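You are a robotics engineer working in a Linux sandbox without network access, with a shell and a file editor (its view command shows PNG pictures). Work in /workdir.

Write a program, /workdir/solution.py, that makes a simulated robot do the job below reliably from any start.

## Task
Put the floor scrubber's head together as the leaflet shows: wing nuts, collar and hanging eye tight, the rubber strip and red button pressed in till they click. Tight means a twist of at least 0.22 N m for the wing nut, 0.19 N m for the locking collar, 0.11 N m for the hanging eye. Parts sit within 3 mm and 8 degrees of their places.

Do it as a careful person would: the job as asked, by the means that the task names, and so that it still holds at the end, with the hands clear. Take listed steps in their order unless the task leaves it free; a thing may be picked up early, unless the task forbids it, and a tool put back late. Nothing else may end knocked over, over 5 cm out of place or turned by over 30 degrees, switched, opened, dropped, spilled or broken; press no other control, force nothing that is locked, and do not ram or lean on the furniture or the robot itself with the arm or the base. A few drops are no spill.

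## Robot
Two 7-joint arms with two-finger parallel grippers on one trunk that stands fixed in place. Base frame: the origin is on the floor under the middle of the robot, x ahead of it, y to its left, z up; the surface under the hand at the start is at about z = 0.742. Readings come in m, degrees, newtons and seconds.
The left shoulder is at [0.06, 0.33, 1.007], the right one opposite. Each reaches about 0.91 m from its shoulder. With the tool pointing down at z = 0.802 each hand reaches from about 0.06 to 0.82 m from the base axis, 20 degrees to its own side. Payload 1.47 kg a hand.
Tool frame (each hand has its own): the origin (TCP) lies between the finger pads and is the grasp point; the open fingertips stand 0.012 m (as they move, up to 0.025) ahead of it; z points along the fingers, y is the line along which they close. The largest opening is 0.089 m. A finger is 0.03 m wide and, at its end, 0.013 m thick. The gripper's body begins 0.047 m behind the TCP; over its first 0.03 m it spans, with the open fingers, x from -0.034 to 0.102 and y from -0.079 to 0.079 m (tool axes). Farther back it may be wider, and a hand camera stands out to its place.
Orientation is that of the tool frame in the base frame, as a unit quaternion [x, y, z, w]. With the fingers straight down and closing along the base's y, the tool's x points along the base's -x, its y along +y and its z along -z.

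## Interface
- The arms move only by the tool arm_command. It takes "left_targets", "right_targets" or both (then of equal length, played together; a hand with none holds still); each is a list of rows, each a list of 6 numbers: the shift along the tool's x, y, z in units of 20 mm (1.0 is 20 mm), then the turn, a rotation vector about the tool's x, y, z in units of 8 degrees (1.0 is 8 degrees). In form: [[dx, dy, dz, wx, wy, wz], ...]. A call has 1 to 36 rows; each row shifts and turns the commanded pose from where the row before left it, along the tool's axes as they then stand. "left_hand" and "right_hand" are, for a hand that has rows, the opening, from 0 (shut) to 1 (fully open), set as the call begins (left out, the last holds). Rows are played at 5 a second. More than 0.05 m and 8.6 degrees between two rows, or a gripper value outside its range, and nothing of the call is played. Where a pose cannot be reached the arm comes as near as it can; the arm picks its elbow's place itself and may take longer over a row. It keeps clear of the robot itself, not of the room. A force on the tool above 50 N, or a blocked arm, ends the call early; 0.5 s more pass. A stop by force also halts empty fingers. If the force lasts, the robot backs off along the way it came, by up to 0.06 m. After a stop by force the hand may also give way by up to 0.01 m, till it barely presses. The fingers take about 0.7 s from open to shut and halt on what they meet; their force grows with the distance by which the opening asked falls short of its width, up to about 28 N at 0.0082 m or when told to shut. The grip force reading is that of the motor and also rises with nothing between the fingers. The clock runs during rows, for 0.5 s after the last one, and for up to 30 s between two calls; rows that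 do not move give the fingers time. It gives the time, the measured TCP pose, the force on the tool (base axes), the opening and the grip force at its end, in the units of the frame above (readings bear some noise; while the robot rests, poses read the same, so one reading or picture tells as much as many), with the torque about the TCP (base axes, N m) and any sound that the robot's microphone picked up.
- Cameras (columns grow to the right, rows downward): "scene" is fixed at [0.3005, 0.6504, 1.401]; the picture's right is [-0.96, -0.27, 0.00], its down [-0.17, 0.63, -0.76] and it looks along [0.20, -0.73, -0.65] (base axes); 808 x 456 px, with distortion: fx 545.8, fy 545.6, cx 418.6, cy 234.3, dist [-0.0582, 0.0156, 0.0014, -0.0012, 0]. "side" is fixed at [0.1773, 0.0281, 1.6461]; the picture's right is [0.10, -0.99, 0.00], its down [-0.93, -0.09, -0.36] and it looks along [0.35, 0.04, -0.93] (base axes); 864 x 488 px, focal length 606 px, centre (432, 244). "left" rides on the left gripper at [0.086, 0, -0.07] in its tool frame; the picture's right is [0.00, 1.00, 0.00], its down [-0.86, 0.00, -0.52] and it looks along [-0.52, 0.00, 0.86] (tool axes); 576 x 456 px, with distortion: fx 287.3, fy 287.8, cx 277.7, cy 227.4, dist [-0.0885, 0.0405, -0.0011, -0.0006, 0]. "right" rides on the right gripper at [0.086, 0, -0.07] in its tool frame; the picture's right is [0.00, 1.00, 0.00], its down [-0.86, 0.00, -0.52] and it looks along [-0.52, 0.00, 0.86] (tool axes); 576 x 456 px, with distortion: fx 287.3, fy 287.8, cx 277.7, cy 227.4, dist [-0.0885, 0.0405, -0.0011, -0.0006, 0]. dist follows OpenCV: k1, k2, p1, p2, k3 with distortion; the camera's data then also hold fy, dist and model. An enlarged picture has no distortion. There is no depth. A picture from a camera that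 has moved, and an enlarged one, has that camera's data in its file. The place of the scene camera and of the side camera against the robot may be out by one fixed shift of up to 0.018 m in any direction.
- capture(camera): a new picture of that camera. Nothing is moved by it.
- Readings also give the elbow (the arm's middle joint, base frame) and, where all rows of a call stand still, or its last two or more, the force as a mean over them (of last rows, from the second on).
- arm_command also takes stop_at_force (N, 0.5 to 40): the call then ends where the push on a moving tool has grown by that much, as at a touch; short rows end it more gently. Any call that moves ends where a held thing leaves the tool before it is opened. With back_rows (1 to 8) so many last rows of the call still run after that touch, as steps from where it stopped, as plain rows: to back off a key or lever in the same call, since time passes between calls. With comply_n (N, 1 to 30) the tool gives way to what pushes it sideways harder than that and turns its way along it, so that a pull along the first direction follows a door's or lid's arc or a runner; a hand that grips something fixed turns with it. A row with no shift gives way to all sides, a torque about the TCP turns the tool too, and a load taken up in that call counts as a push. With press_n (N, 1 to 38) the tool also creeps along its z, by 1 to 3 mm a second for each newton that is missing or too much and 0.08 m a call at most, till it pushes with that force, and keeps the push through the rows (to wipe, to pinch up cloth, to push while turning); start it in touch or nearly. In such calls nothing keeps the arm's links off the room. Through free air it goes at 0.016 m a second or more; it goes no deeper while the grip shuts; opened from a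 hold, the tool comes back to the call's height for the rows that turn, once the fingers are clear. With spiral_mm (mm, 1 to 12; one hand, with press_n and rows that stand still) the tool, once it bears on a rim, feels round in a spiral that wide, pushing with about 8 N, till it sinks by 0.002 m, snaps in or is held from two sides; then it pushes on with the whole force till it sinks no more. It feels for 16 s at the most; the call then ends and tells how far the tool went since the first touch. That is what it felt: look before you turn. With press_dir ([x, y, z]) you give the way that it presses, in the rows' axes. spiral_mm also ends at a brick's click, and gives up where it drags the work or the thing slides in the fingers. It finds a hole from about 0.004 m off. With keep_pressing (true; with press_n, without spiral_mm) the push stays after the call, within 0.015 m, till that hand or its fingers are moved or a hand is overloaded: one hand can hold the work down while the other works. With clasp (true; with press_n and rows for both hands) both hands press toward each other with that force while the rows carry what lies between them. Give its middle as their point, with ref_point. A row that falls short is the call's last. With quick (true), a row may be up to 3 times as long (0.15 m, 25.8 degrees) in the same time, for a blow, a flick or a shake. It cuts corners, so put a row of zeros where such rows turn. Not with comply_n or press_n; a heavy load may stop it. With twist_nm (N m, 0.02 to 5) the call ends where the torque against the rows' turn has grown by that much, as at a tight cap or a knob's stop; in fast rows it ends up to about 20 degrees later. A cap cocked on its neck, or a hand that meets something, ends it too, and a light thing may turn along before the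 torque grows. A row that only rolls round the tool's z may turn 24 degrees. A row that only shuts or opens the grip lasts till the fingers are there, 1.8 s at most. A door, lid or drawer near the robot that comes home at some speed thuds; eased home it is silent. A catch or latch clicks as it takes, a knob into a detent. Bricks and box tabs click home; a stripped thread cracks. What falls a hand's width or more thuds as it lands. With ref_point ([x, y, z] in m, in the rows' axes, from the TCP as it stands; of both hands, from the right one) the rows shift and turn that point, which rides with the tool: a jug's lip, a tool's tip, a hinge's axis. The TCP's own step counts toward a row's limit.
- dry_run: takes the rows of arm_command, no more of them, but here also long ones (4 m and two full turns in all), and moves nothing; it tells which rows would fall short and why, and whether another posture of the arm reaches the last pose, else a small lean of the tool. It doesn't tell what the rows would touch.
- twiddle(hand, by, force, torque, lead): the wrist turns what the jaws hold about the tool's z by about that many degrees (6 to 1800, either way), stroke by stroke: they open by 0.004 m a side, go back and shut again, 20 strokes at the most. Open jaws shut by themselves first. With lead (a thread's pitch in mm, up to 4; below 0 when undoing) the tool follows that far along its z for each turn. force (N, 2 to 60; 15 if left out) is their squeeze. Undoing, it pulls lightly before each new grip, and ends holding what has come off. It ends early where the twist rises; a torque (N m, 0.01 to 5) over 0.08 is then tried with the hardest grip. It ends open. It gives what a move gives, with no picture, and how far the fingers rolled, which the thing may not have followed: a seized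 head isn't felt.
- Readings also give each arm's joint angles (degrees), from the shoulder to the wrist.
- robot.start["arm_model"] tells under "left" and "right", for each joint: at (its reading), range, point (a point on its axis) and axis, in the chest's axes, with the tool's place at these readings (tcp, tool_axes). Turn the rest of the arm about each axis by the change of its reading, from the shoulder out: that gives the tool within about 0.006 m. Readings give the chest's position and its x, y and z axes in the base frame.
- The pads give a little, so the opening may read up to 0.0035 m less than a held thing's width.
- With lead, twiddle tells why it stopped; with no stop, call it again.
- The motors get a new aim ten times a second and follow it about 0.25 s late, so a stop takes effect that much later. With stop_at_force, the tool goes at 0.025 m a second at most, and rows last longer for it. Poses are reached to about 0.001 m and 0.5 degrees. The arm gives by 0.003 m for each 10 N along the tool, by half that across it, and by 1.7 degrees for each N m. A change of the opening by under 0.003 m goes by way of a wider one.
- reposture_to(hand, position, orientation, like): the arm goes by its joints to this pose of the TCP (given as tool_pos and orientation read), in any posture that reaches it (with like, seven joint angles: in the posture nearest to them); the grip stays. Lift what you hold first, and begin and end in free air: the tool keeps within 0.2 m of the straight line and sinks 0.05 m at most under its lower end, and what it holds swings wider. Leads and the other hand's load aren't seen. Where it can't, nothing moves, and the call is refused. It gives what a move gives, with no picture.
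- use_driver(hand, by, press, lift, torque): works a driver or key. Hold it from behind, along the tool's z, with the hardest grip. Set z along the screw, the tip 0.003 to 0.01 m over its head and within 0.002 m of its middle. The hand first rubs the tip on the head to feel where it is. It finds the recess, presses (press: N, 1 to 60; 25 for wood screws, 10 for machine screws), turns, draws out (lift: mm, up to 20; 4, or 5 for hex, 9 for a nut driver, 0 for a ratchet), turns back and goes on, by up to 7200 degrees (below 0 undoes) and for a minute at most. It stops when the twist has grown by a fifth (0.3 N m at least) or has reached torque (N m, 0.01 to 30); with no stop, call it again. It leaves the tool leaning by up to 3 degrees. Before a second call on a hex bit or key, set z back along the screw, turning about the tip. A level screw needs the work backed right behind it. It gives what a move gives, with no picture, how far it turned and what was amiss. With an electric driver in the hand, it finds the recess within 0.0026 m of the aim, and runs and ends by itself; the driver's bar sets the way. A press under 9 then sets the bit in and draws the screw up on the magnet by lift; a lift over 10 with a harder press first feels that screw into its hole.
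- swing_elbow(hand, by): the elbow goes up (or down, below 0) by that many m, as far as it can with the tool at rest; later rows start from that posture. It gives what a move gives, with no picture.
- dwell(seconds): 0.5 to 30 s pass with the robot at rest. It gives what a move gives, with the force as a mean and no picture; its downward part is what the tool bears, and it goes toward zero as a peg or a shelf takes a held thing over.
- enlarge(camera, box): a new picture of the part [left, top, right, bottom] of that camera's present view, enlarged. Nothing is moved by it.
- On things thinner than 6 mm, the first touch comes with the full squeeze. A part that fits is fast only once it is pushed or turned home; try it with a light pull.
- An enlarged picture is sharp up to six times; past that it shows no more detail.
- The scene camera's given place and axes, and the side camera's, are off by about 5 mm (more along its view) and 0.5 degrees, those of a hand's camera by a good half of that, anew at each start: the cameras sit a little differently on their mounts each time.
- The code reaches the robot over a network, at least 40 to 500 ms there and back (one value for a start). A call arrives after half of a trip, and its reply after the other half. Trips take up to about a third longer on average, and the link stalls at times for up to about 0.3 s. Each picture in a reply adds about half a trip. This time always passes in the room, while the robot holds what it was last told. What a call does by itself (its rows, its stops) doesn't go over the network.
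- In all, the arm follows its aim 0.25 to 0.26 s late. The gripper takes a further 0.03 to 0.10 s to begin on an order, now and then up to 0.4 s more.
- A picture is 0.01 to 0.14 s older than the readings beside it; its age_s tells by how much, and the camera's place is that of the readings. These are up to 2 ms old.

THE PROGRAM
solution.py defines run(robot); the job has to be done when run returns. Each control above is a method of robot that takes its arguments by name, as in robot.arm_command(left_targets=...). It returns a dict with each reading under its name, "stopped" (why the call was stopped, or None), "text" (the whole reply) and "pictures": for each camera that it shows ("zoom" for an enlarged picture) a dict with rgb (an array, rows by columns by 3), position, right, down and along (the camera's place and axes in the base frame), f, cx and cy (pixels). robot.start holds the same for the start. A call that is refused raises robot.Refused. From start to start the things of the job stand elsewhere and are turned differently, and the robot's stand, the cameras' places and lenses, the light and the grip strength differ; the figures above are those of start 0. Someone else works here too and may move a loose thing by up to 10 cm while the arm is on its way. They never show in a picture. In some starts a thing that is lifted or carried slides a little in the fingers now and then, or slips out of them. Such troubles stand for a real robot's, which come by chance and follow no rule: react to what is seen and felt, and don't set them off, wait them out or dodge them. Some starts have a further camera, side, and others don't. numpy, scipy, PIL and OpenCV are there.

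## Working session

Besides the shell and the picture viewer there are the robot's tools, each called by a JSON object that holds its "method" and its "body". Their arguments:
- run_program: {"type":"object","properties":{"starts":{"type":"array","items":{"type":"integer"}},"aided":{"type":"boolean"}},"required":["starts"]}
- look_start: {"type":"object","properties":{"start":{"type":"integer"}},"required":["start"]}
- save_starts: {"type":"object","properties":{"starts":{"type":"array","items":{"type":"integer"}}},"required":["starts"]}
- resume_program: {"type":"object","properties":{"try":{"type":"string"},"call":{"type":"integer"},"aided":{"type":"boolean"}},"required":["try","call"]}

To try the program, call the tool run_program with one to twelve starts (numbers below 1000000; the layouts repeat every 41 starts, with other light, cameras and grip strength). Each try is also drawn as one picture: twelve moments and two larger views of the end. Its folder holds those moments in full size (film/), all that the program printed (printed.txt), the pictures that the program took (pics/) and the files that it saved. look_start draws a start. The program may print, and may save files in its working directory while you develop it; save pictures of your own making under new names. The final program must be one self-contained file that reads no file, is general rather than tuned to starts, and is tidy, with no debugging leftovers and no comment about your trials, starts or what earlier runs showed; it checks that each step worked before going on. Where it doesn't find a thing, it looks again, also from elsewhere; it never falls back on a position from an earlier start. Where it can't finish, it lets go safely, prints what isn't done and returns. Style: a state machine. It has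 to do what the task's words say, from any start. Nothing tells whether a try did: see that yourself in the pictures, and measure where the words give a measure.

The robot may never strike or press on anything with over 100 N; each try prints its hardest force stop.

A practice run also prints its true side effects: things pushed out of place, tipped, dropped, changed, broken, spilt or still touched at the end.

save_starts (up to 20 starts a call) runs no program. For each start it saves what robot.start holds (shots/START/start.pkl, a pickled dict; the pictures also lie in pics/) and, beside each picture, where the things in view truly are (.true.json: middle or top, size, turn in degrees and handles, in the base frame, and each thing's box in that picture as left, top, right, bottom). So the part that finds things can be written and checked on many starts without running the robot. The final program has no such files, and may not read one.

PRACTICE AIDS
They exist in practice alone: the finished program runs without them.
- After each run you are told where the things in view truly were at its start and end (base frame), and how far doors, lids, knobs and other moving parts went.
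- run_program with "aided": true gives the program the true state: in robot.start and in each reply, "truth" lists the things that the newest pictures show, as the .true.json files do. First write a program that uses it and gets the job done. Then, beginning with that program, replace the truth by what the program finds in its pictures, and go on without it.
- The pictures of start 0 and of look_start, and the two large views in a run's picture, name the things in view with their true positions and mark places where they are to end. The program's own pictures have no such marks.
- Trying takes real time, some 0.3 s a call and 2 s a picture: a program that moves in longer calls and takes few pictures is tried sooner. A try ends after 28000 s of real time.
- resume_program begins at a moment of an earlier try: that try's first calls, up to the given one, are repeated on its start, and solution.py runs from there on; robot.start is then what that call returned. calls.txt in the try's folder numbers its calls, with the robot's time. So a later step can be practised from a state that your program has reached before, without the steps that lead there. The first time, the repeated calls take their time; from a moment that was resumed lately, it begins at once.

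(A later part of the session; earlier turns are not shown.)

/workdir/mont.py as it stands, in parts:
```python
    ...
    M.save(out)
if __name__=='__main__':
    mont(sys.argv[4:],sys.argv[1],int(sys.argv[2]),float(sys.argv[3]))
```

View /workdir/runs/006_start0/film.png

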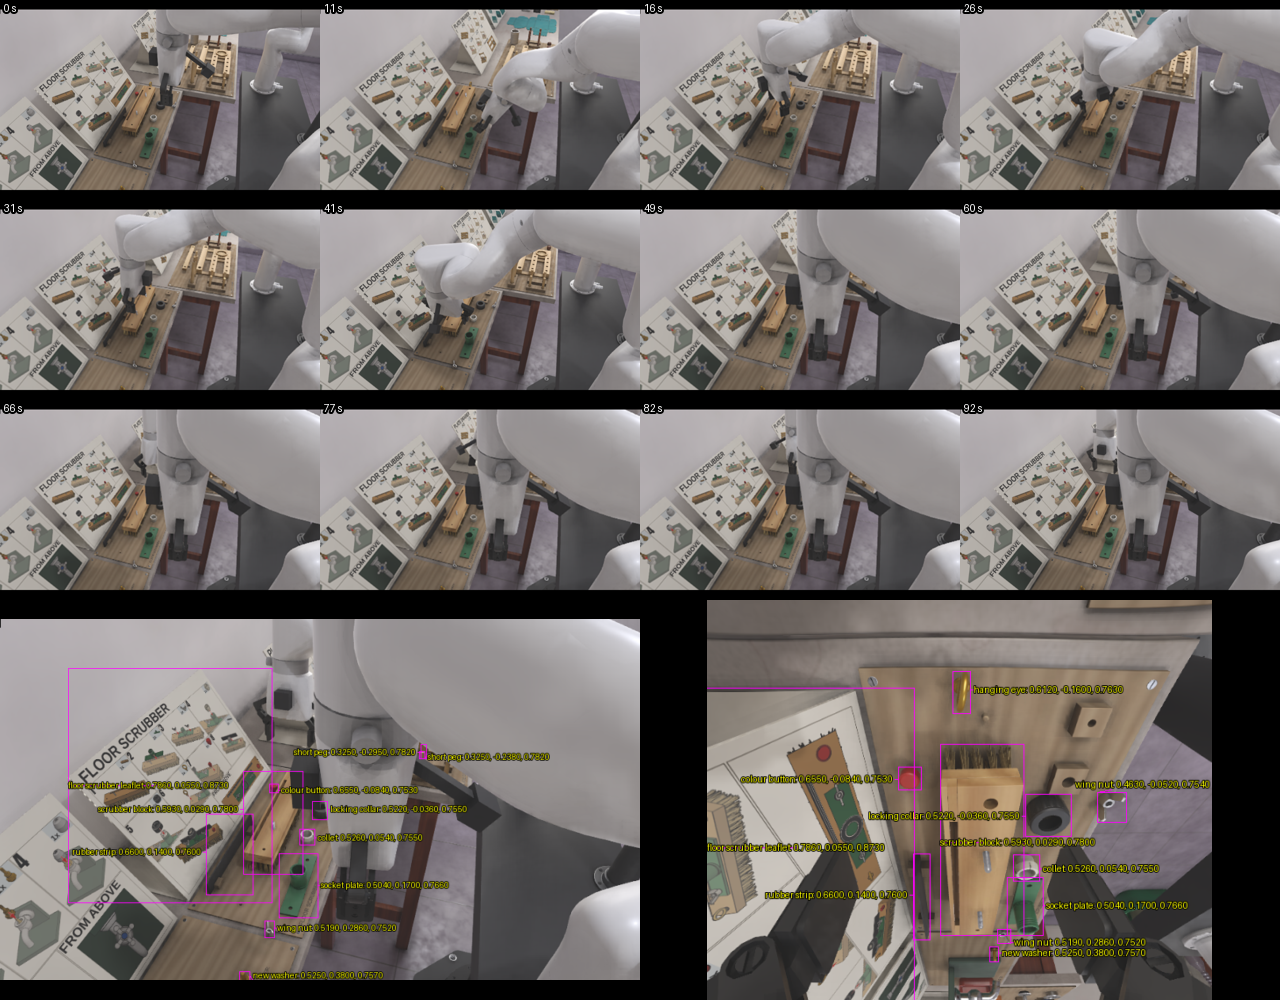

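```bash
cd /workdir; cat > show.py <<'E'
import pickle,sys,numpy as np,cv2
def sheet(ims,out,cols=4,scale=1.0,labels=None):
    h=max(i.shape[0] for i in ims);w=max(i.shape[1] for i in ims)
    rows=(len(ims)+cols-1)//cols
    M=np.zeros((h*rows,w*cols,3),np.uint8)
    for k,i in enumerate(ims):
        y,x=(k//cols)*h,(k%cols)*w
        M[y:y+i.shape[0],x:x+i.shape[1]]=i
        if labels: cv2.putText(M,str(labels[k]),(x+4,y+int(18/scale)),0,0.55/scale,(255,255,0),max(1,int(1.5/scale)))
    if scale!=1: M=cv2.resize(M,None,fx=scale,fy=scale,interpolation=cv2.INTER_AREA)
    cv2.imwrite(out,M[...,::-1])
if __name__=='__main__':
    L=pickle.load(open(sys.argv[1],'rb'))
    tags=sys.argv[2].split(',')
    idx=[i for t in tags for i,p in enumerate(L) if p['tag']==t or str(i)==t]
    sheet([L[i]['rgb'] for i in idx],sys.argv[5] if len(sys.argv)>5 else 'v/a.png',int(sys.argv[3]),float(sys.argv[4]),[f"{i} {L[i]['tag']}" for i in idx])
E
python3 show.py runs/006_start0/log.pkl wide 4 0.7 v/a.png;python3 show.py runs/006_start0/log.pkl nutR,eye 4 0.7 v/b.png
```

```text
(no output)
```

View /workdir/v/a.png

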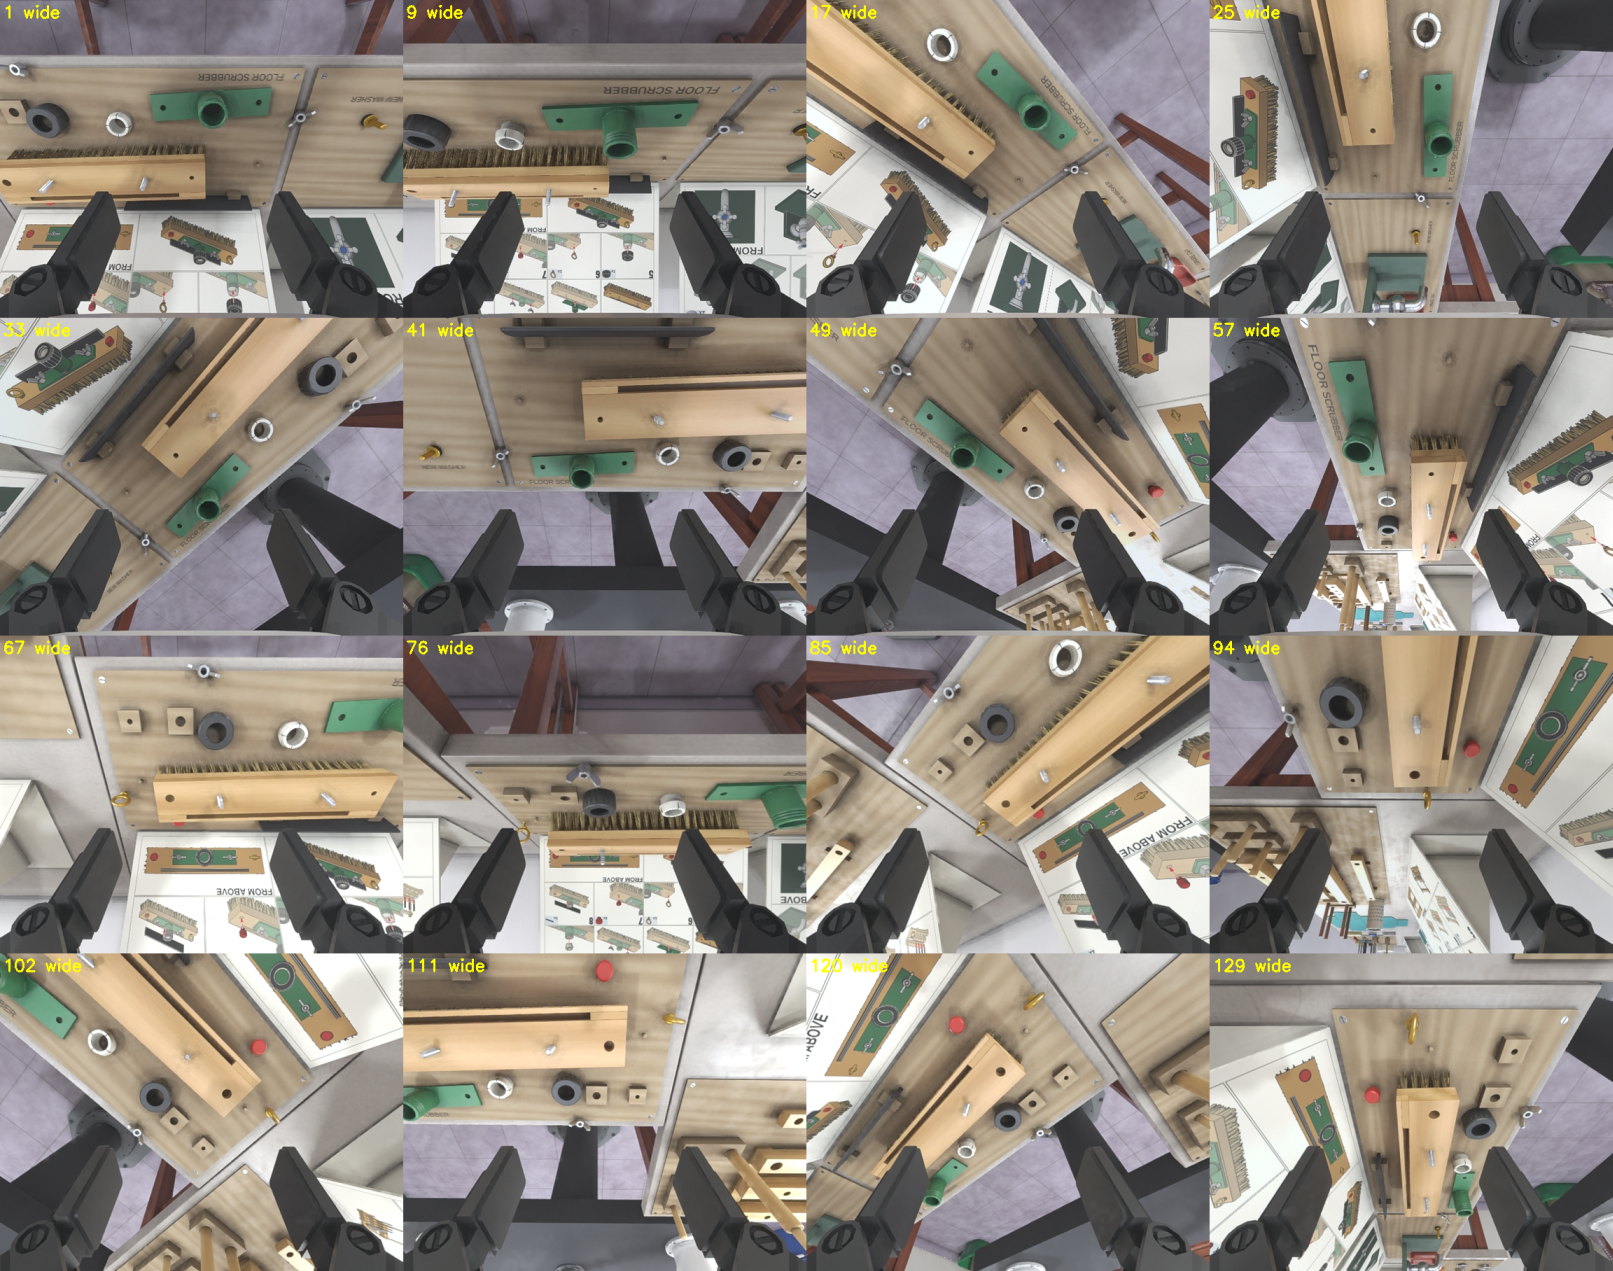

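View /workdir/v/b.png

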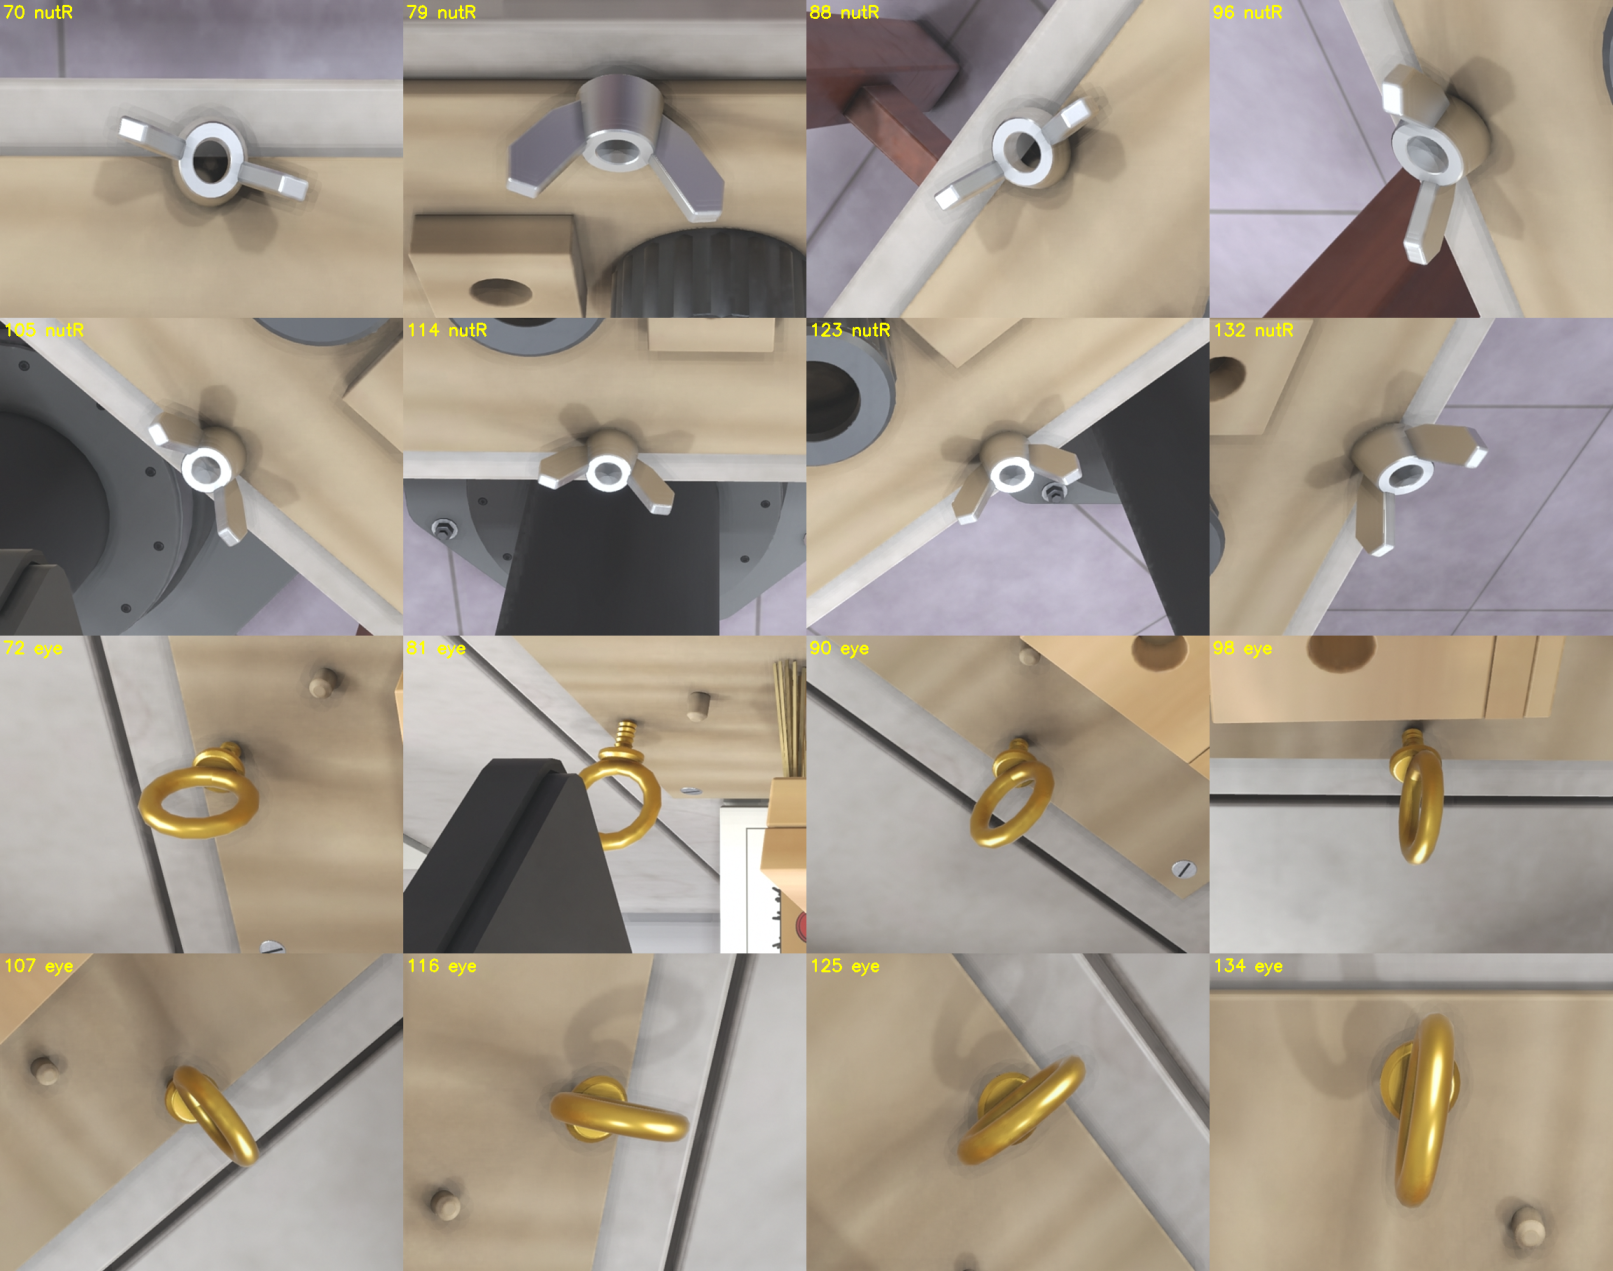

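```bash
cd /workdir; cat > cal0.py <<'E'
import pickle,numpy as np,cv2,itertools,time
from scipy.spatial.transform import Rotation as Rot
from scipy.optimize import least_squares
def axes(p):
    A=np.array([p['right'],p['down'],p['along']]).T
    U,_,V=np.linalg.svd(A); return U@V
def rays(p,xy):
    if 'dist' in p:
        K=np.array([[p['f'],0,p['cx']],[0,p['fy'],p['cy']],[0,0,1]])
        q=cv2.undistortPointsIter(xy.reshape(-1,1,2).astype(float),K,np.array(p['dist']),None,None,(3,30,1e-9)).reshape(-1,2)
    else: q=(xy-[p['cx'],p['cy']])/p['f']
    return np.c_[q,np.ones(len(q))]
sift=cv2.SIFT_create(3000,contrastThreshold=0.02,enable_precise_upscale=True)
def feats(p):
    k,d=sift.detectAndCompute(cv2.cvtColor(p['rgb'],cv2.COLOR_RGB2GRAY),None)
    if d is None: return np.zeros((0,2)),np.zeros((0,128),np.float32)
    d=np.sqrt(d/d.sum(1,keepdims=True))
    return np.array([x.pt for x in k]),d
def match(a,b):
    if len(a[0])<2 or len(b[0])<2: return np.zeros((0,2)),np.zeros((0,2))
    m=cv2.BFMatcher().knnMatch(a[1],b[1],k=2)
    m=[x for x,y in m if x.distance<0.8*y.distance]
    return a[0][[x.queryIdx for x in m]],b[0][[x.trainIdx for x in m]]
def gap(pa,pb,ra,rb,x):
    D=Rot.from_rotvec(x[:3]*1e-3).as_matrix(); t=x[3:6]*1e-3
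    Aa,Ab=axes(pa),axes(pb)
    ca,cb=pa['position']+Aa@t,pb['position']+Ab@t
    da,db=ra@(Aa@D).T,rb@(Ab@D).T
    n=np.cross(da,db); nn=np.linalg.norm(n,axis=1)+1e-12
    b=cb-ca
    sa=np.einsum('ij,ij->i',np.cross(b,db),n)/nn**2; sb=np.einsum('ij,ij->i',np.cross(b,da),n)/nn**2
    e=(n@b)/nn
    return e/np.hypot(sa/pa['f'],sb/pb['f']),sa,sb,ca+da*sa[:,None]
def calibrate(P,verbose=True,extra=False):
    F=[feats(p) for p in P]; pairs=[]
    for i,j in itertools.combinations(range(len(P)),2):
        if np.linalg.norm(P[i]['position']-P[j]['position'])<0.02: continue
        a,b=match(F[i],F[j])
        if len(a)<5: continue
        ra,rb=rays(P[i],a),rays(P[j],b)
        e,sa,sb,X=gap(P[i],P[j],ra,rb,np.zeros(6))
        k=(np.abs(e)<12*max(1,P[i]['f']/290))&(sa>0.08)&(sb>0.08)&(sa<0.6)&(X[:,2]>0.72)
        if k.sum()>=4: pairs.append((i,j,ra[k],rb[k]))
    def ex(r,x): return r if not extra else np.c_[r[:,:2]*(1+x[6]*1e-3),r[:,2]]
    res=lambda x:np.concatenate([gap(P[i],P[j],ex(a,x),ex(b,x),x)[0] for i,j,a,b in pairs])
    x=np.zeros(7 if extra else 6)
    for fs in(3,1,0.3): s=least_squares(res,x,loss='cauchy',f_scale=fs); x=s.x
    e=res(x); sd=np.sqrt(np.diag(np.linalg.pinv(s.jac.T@s.jac)))*0.3
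    if verbose: print('n',len(e),'inl',(np.abs(e)<0.7).sum(),'med',np.median(np.abs(e)).round(3),'x',x.round(2),'sd',sd.round(2))
    return x,pairs
if __name__=='__main__':
    L=pickle.load(open('runs/006_start0/log.pkl','rb'))
    for h in('left','right'):
        for tag in('full','wide'):
            P=[p for p in L if p['cam']==h and p['tag']==tag]
            print(h,tag,{k:v for k,v in P[0].items() if k in('f','cx','cy')},P[0]['rgb'].shape)
            x,pairs=calibrate(P); calibrate(P,extra=True); calibrate(P[:4]); calibrate(P[3:])
        print([(i,j,len(a)) for i,j,a,b in pairs])
        P=[p for p in L if p['cam']==h and p['tag'] not in('full','wide')]
        x,pairs=calibrate(P)
    # conventions
    for i in (1,2,3,4,7):
        a,b=match(feats(L[0]),feats(L[i])); d=(rays(L[0],a)-rays(L[i],b))[:,:2]*287
        print(L[i]['tag'],L[i]['f'],len(a),np.median(d,0),np.median(np.abs(d-np.median(d,0)),0))
    for p in L[::8][:12]:
        if 'tool' in p: print(p['cam'],(p['tool'][1].T@(p['position']-p['tool'][0])*1000).round(2), np.degrees(Rot.from_matrix(p['tool'][1].T@axes(p)).as_euler('zxy')).round(2))
E
time python3 cal0.py
```

```text
left full {'f': 287.3, 'cx': 277.7, 'cy': 227.4} (456, 576, 3)
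n 1440 inl 1104 med 0.229 x [2.65 0.84 2.71 0.44 1.52 3.67] sd [0.32 0.62 0.8  0.14 0.1  0.25]
n 1440 inl 1105 med 0.228 x [2.86 0.9  2.62 0.43 1.57 3.85 0.77] sd [0.51 0.63 0.81 0.14 0.14 0.42 1.47]
n 490 inl 395 med 0.209 x [ 2.27  2.65 -1.53 -0.02  1.99  0.41] sd [0.59 1.78 2.65 0.39 0.5  1.25]
n 550 inl 426 med 0.19 x [ 2.35 -0.11  3.7   0.64  1.73  4.65] sd [0.69 0.99 1.35 0.22 0.22 0.34]
left wide {'f': 273.4, 'cx': 277.1, 'cy': 225.8} (454, 576, 3)
n 1075 inl 766 med 0.273 x [1.15 0.64 3.64 0.42 1.13 3.91] sd [0.39 0.72 1.   0.16 0.13 0.31]
n 1075 inl 767 med 0.277 x [ 0.24  0.37  3.87  0.48  0.91  3.1  -3.42] sd [0.61 0.74 1.02 0.16 0.18 0.54 1.77]
n 325 inl 241 med 0.293 x [0.04 1.49 0.76 0.17 0.71 1.19] sd [0.76 2.62 3.8  0.58 0.52 1.39]
n 429 inl 321 med 0.213 x [1.79 0.1  3.89 0.57 1.51 5.03] sd [0.83 1.13 1.66 0.24 0.28 0.42]
[(0, 1, 73), (0, 2, 86), (0, 3, 56), (0, 4, 46), (0, 5, 18), (0, 6, 29), (0, 7, 45), (1, 2, 15), (1, 3, 17), (1, 4, 20), (1, 5, 4), (1, 6, 14), (1, 7, 37), (2, 3, 78), (2, 4, 36), (2, 5, 24), (2, 6, 25), (2, 7, 23), (3, 4, 83), (3, 5, 22), (3, 6, 39), (3, 7, 31), (4, 5, 42), (4, 6, 66), (4, 7, 40), (5, 6, 61), (5, 7, 6), (6, 7, 39)]
n 5371 inl 2305 med 1.201 x [ 3.18 -0.73  1.95  0.59  1.36  3.36] sd [0.14 0.2  0.23 0.04 0.05 0.05]
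right full {'f': 287.3, 'cx': 277.7, 'cy': 227.4} (456, 576, 3)
n 904 inl 655 med 0.274 x [-1.14  1.83 -5.28 -1.46  1.17  5.09] sd [0.4  0.5  0.68 0.12 0.14 0.22]
n 904 inl 648 med 0.274 x [-2.4   2.02 -5.38 -1.51  0.87  4.07 -4.2 ] sd [0.69 0.5  0.67 0.12 0.2  0.51 1.92]
n 283 inl 230 med 0.21 x [-1.68  2.61 -5.79 -1.58  1.01  4.92] sd [0.84 0.87 1.68 0.22 0.46 0.74]
n 397 inl 289 med 0.27 x [ 0.65  4.1  -8.19 -1.79  1.94  5.01] sd [1.16 1.58 1.94 0.3  0.33 0.28]
right wide {'f': 273.4, 'cx': 277.1, 'cy': 225.8} (454, 576, 3)
n 760 inl 565 med 0.283 x [-2.12  1.91 -6.24 -1.46  0.97  5.24] sd [0.43 0.53 0.8  0.13 0.16 0.24]
n 760 inl 567 med 0.276 x [-3.6   2.22 -6.31 -1.55  0.64  3.89 -5.34] sd [0.65 0.52 0.79 0.13 0.2  0.52 1.84]
n 227 inl 181 med 0.196 x [-3.3   3.48 -4.72 -1.8   1.64  3.36] sd [0.87 0.98 1.82 0.26 0.49 0.92]
n 368 inl 281 med 0.27 x [-2.88  0.66 -4.55 -1.25  0.62  5.33] sd [1.06 1.37 1.84 0.27 0.3  0.31]
[(0, 1, 35), (0, 2, 106), (0, 3, 27), (0, 4, 25), (0, 5, 8), (0, 6, 18), (0, 7, 17), (1, 2, 19), (1, 3, 4), (1, 7, 11), (2, 3, 36), (2, 4, 31), (2, 5, 13), (2, 6, 27), (2, 7, 15), (3, 4, 48), (3, 5, 16), (3, 6, 14), (3, 7, 23), (4, 5, 64), (4, 6, 43), (4, 7, 20), (5, 6, 59), (5, 7, 13), (6, 7, 68)]
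n 3421 inl 590 med 7.187 x [-3.34 -0.4  -2.39 -1.33  0.25  4.83] sd [0.19 0.19 0.22 0.04 0.05 0.05]
wide 273.4 483 [-0.02495929  0.19514799] [0.25450053 0.23955581]
plate 1679.8 30 [-2.28382993 20.95506981] [122.32749476  25.35477817]
platew 716.6 73 [-0.27083346 -0.12177429] [0.64444878 0.67468692]
collet 1649.5 33 [-0.45694364 79.93440989] [114.94686541  79.44313123]
stripL 1666.6 38 [-86.96888936  44.58933718] [87.37933815 44.70705568]
left [ 86.4   0.7 -70.3] [ 89.97  -0.1  -31.16]
left [ 86.24   0.9  -70.74] [ 9.007e+01 -6.000e-02 -3.113e+01]
left [ 85.83   0.94 -70.54] [ 9.000e+01  4.000e-02 -3.122e+01]
left [ 85.6   -0.1  -70.68] [ 8.997e+01 -4.000e-02 -3.123e+01]
left [ 85.72  -0.52 -70.72] [ 8.997e+01  7.000e-02 -3.115e+01]
left [ 86.13  -1.08 -70.58] [ 8.992e+01 -1.000e-02 -3.106e+01]
left [ 86.63  -0.51 -70.46] [ 8.993e+01  6.000e-02 -3.107e+01]
left [ 86.78  -0.49 -70.52] [ 8.999e+01 -8.000e-02 -3.102e+01]
right [ 86.66   1.5  -69.47] [ 9.000e+01 -7.000e-02 -3.112e+01]
right [ 87.05   1.29 -70.04] [ 9.006e+01  6.000e-02 -3.111e+01]
right [ 87.5    0.45 -68.93] [ 89.97  -0.11 -31.23]
real	0m38.661s
user	0m53.390s
sys	0m2.496s
```

```bash
cd /workdir; cat > t.py <<'E'
from cal0 import *
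L=pickle.load(open('runs/006_start0/log.pkl','rb'))
c,s=np.cos(np.radians(31.17)),np.sin(np.radians(31.17))
M=np.array([[0,1,0],[-c,0,-s],[-s,0,c]]).T
for p in L:
    if p['tag']=='full':
        R=axes(p)@M.T
        print(p['cam'],((p['position']-R@[0.086,0,-0.07]-p['tool'][0])*1000).round(2), np.degrees(Rot.from_matrix(R@p['tool'][1].T).as_rotvec()).round(2))
for s in range(12):
    d=pickle.load(open(f'shots/{s}/start.pkl','rb'))
    o=[]
    for h in('left','right'):
        p=d['pictures'][h]; R=axes(p)@M.T
        o+=[((p['position']-R@[0.086,0,-0.07]-d[h+'_tool_pos'])*1000).round(2),((np.array(d['arm_model'][h]['tcp'])+d['chest position']-d[h+'_tool_pos'])*1000).round(1),np.degrees(np.arcsin(-p['along'][0])).round(2)]
    print(s,*o,p['f'],p['cx'],p['cy'],p['rgb'].shape, p.get('dist'))
E
python3 t.py
```

```text
left [-0.41  0.9   0.29] [0.07 0.01 0.08]
left [-0.59  0.96  0.45] [0.09 0.04 0.02]
left [-0.45  0.78  0.61] [ 0.01 -0.06 -0.02]
left [0.02 0.48 0.78] [0.06 0.02 0.04]
left [0.15 0.75 0.6 ] [ 0.04 -0.07  0.01]
left [0.26 1.02 0.42] [ 0.04 -0.11  0.07]
left [0.13 0.94 0.31] [ 0.13 -0.01  0.03]
left [-0.32  1.    0.04] [ 0.15 -0.05  0.07]
right [-0.72  1.64 -0.6 ] [0.06 0.05 0.04]
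right [-0.95  1.14 -0.6 ] [ 0.02  0.06 -0.08]
right [-0.54  1.49 -0.99] [ 0.01 -0.09  0.09]
right [-0.59  1.55 -1.02] [-0.01 -0.05  0.04]
right [-0.4   1.52 -0.81] [ 0.03 -0.03 -0.  ]
right [-0.21  1.22 -0.94] [ 0.09 -0.04  0.04]
right [-0.5   1.31 -0.92] [ 0.1  -0.11  0.03]
right [-0.68  1.01 -0.87] [ 0.06 -0.14 -0.02]
0 [-0.6   0.78  0.4 ] [ 0.2 -0.2  0.3] -31.17 [-1.03  1.21 -0.71] [ 0.1 -0.1  0.2] -31.23 287.3 277.7 227.4 (456, 576, 3) [-0.0885  0.0405 -0.0011 -0.0006  0.    ]
1 [-1.01 -0.74  0.62] [ 0.  -0.1  0.1] -31.25 [-1.05 -1.43 -1.17] [ 0.2 -0.2 -0.2] -31.12 287.3 277.7 227.4 (456, 576, 3) [-0.0885  0.0405 -0.0011 -0.0006  0.    ]
2 [ 0.65 -0.16  0.66] [ 0.1 -0.2 -0.2] -31.21 [ 1.23 -0.33 -0.56] [ 0.  -0.2 -0.1] -31.2 287.3 277.7 227.4 (456, 576, 3) [-0.0885  0.0405 -0.0011 -0.0006  0.    ]
3 [-0.39 -0.44  0.29] [ 0.   0.1 -0.1] -31.1 [-0.41 -1.46 -0.61] [-0.1 -0.2 -0. ] -31.16 287.3 277.7 227.4 (456, 576, 3) [-0.0885  0.0405 -0.0011 -0.0006  0.    ]
4 [ 0.57 -0.22  0.08] [ 0.  -0.3 -0.2] -31.22 [ 1.23 -0.15 -0.57] [ 0.1 -0.4  0. ] -31.19 287.3 277.7 227.4 (456, 576, 3) [-0.0885  0.0405 -0.0011 -0.0006  0.    ]
5 [-0.85 -0.04  0.63] [ 0.2 -0.1  0.2] -31.12 [-1.41 -0.54 -0.71] [0.1 0.  0.1] -31.16 287.3 277.7 227.4 (456, 576, 3) [-0.0885  0.0405 -0.0011 -0.0006  0.    ]
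6 [0.05 0.48 0.04] [ 0.  -0.1 -0.2] -31.13 [ 0.16  1.28 -0.95] [ 0.   0.1 -0.2] -31.13 287.3 277.7 227.4 (456, 576, 3) [-0.0885  0.0405 -0.0011 -0.0006  0.    ]
7 [-0.11 -0.92  0.49] [ 0.  -0.3 -0. ] -31.16 [-0.3  -1.42 -1.  ] [-0.3 -0.1  0.1] -31.16 287.3 277.7 227.4 (456, 576, 3) [-0.0885  0.0405 -0.0011 -0.0006  0.    ]
8 [-0.2   0.5  -0.12] [-0.1  0.  -0.1] -31.09 [ 0.13  0.95 -0.81] [ 0.1  0.1 -0. ] -31.03 287.3 277.7 227.4 (456, 576, 3) [-0.0885  0.0405 -0.0011 -0.0006  0.    ]
9 [-0.56  0.6   0.1 ] [ 0.  -0.2 -0.3] -31.04 [-1.07  1.2  -0.91] [-0.2 -0.2 -0.1] -31.03 287.3 277.7 227.4 (456, 576, 3) [-0.0885  0.0405 -0.0011 -0.0006  0.    ]
10 [-1.25  0.5   0.22] [-0.1 -0.3 -0.1] -31.05 [-1.57  0.96 -0.68] [-0.1 -0.1  0.2] -31.12 287.3 277.7 227.4 (456, 576, 3) [-0.0885  0.0405 -0.0011 -0.0006  0.    ]
11 [-0.64  0.83 -0.05] [ 0.1 -0.3 -0.2] -31.13 [-1.21  1.06 -0.51] [ 0.  -0.5  0.2] -31.16 287.3 277.7 227.4 (456, 576, 3) [-0.0885  0.0405 -0.0011 -0.0006  0.    ]
```

```bash
cd /workdir; python3 - <<'E'
import pickle
L=pickle.load(open('runs/006_start0/log.pkl','rb'))
for t in ['plate','platew','collet','collar','button','stripL','hold','blockL','blockR','nutL']: print(t,[i for i,p in enumerate(L) if p['tag']==t])
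E
python3 show.py runs/006_start0/log.pkl 10,18,50,12,77,103,130,78,131,80,106,133,15,31,47,63 4 0.7 v/a.png
```

```text
plate [2, 10, 18, 26, 34, 42, 50, 58]
platew [3, 11, 19, 27, 35, 43, 51, 59]
collet [4, 12, 20, 28, 36, 44, 52, 60, 68, 77, 86, 103, 112, 121, 130]
collar [69, 78, 87, 95, 104, 113, 122, 131]
button [71, 80, 89, 97, 106, 115, 124, 133]
stripL [7, 15, 23, 31, 39, 47, 55, 63]
hold [74, 83, 92, 100, 109, 118, 127, 136]
blockL [6, 14, 22, 30, 38, 46, 54, 62]
blockR [73, 82, 91, 99, 108, 117, 126, 135]
nutL [5, 13, 21, 29, 37, 45, 53, 61]
```

View /workdir/v/a.png

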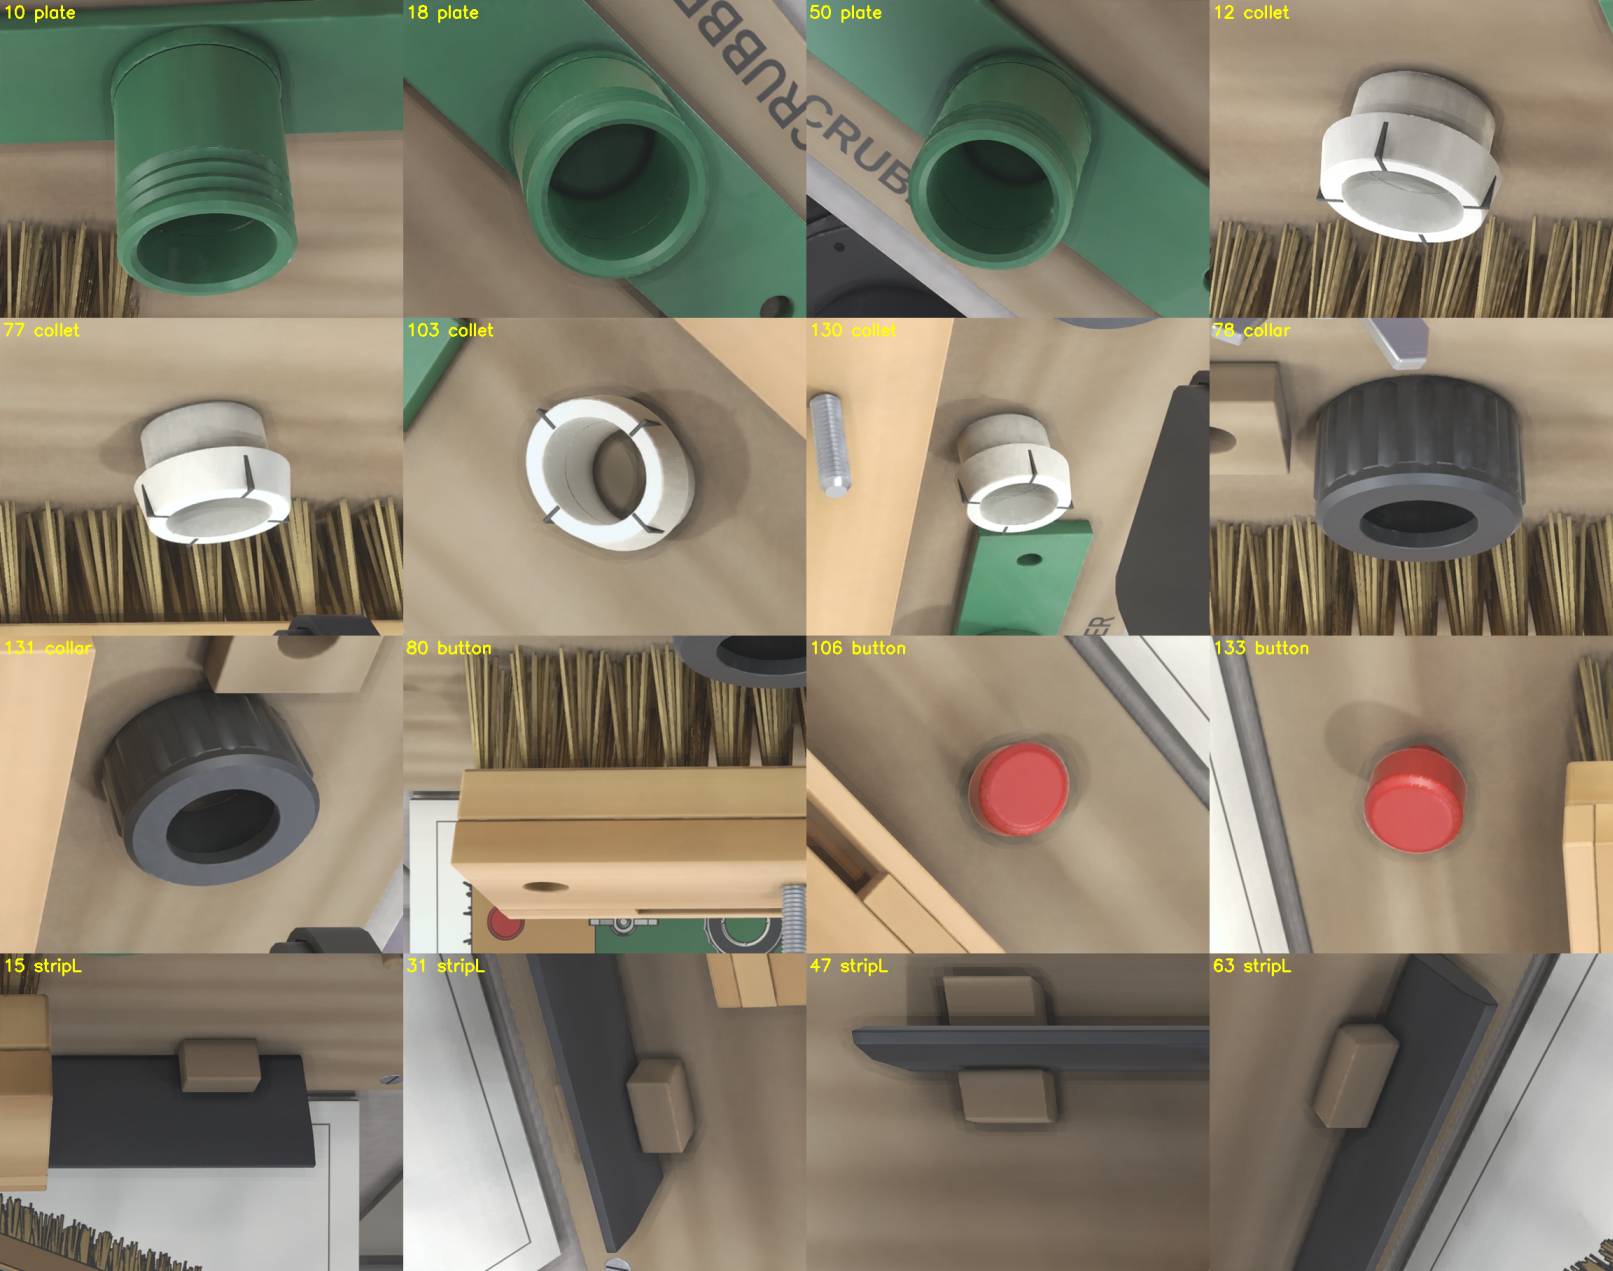

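```bash
cd /workdir; cat > rect.py <<'E'
from cal0 import *
from show import sheet
CAL={'left':np.array([2.6,0.5,2.7,0.5,1.45,3.7]),'right':np.array([-1.5,1.8,-5.5,-1.46,1.1,5.1])}
def rect(p,O,U,V,w,h,res,cal=None,grid=5):
    x=(cal or CAL)[p['cam']]; A=axes(p); c=p['position']+A@x[3:]*1e-3; A=A@Rot.from_rotvec(x[:3]*1e-3).as_matrix()
    O,U,V=map(np.array,(O,U,V))
    i,j=np.meshgrid((np.arange(int(w/res))*res-w/2)*1e-3,(h/2-np.arange(int(h/res))*res)*1e-3)
    X=(O+i[...,None]*U+j[...,None]*V-c)@A
    im=cv2.remap(p['rgb'],(X[...,0]/X[...,2]*p['f']+p['cx']-.5).astype('f4'),(X[...,1]/X[...,2]*p['f']+p['cy']-.5).astype('f4'),cv2.INTER_CUBIC)
    ov=im.copy()
    for a in range(-int(w/2//grid)*grid,int(w/2)+1,grid):
        u=int(round((a+w/2)/res)); cv2.line(ov,(u,0),(u,9999),(0,0,255) if a else (255,0,0),1)
        if a%(2*grid)==0: cv2.putText(im,str(a),(u+1,im.shape[0]-4),0,0.4,(0,255,255))
    for a in range(-int(h/2//grid)*grid,int(h/2)+1,grid):
        v=int(round((h/2-a)/res)); cv2.line(ov,(0,v),(9999,v),(0,0,255) if a else (255,0,0),1)
        if a%(2*grid)==0: cv2.putText(im,str(a),(1,v-2),0,0.4,(0,255,255))
    return cv2.addWeighted(im,0.75,ov,0.25,0)
def dirv(d): return np.array([np.cos(np.radians(d)),np.sin(np.radians(d)),0])
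if __name__=='__main__':
    L=pickle.load(open('runs/006_start0/log.pkl','rb'))
    u,v=dirv(-88),dirv(2); B=np.array([0.593,0.029,0.796]); Z=np.array([0,0,1.])
    ims=[rect(L[6],B-0.09*u,u,v,100,80,0.18),rect(L[46],B-0.09*u,u,v,100,80,0.18),rect(L[73],B+0.09*u,u,v,100,80,0.18),rect(L[117],B+0.09*u,u,v,100,80,0.18)]
    ims+=[rect(L[79],[0.463,-0.052,0.754],dirv(-107),Z,50,40,0.09),rect(L[81],[0.612,-0.16,0.764],dirv(-98),Z,55,44,0.099)]
    sheet(ims,'v/a.png',3)
E
python3 rect.py
```

```text
(no output)
```

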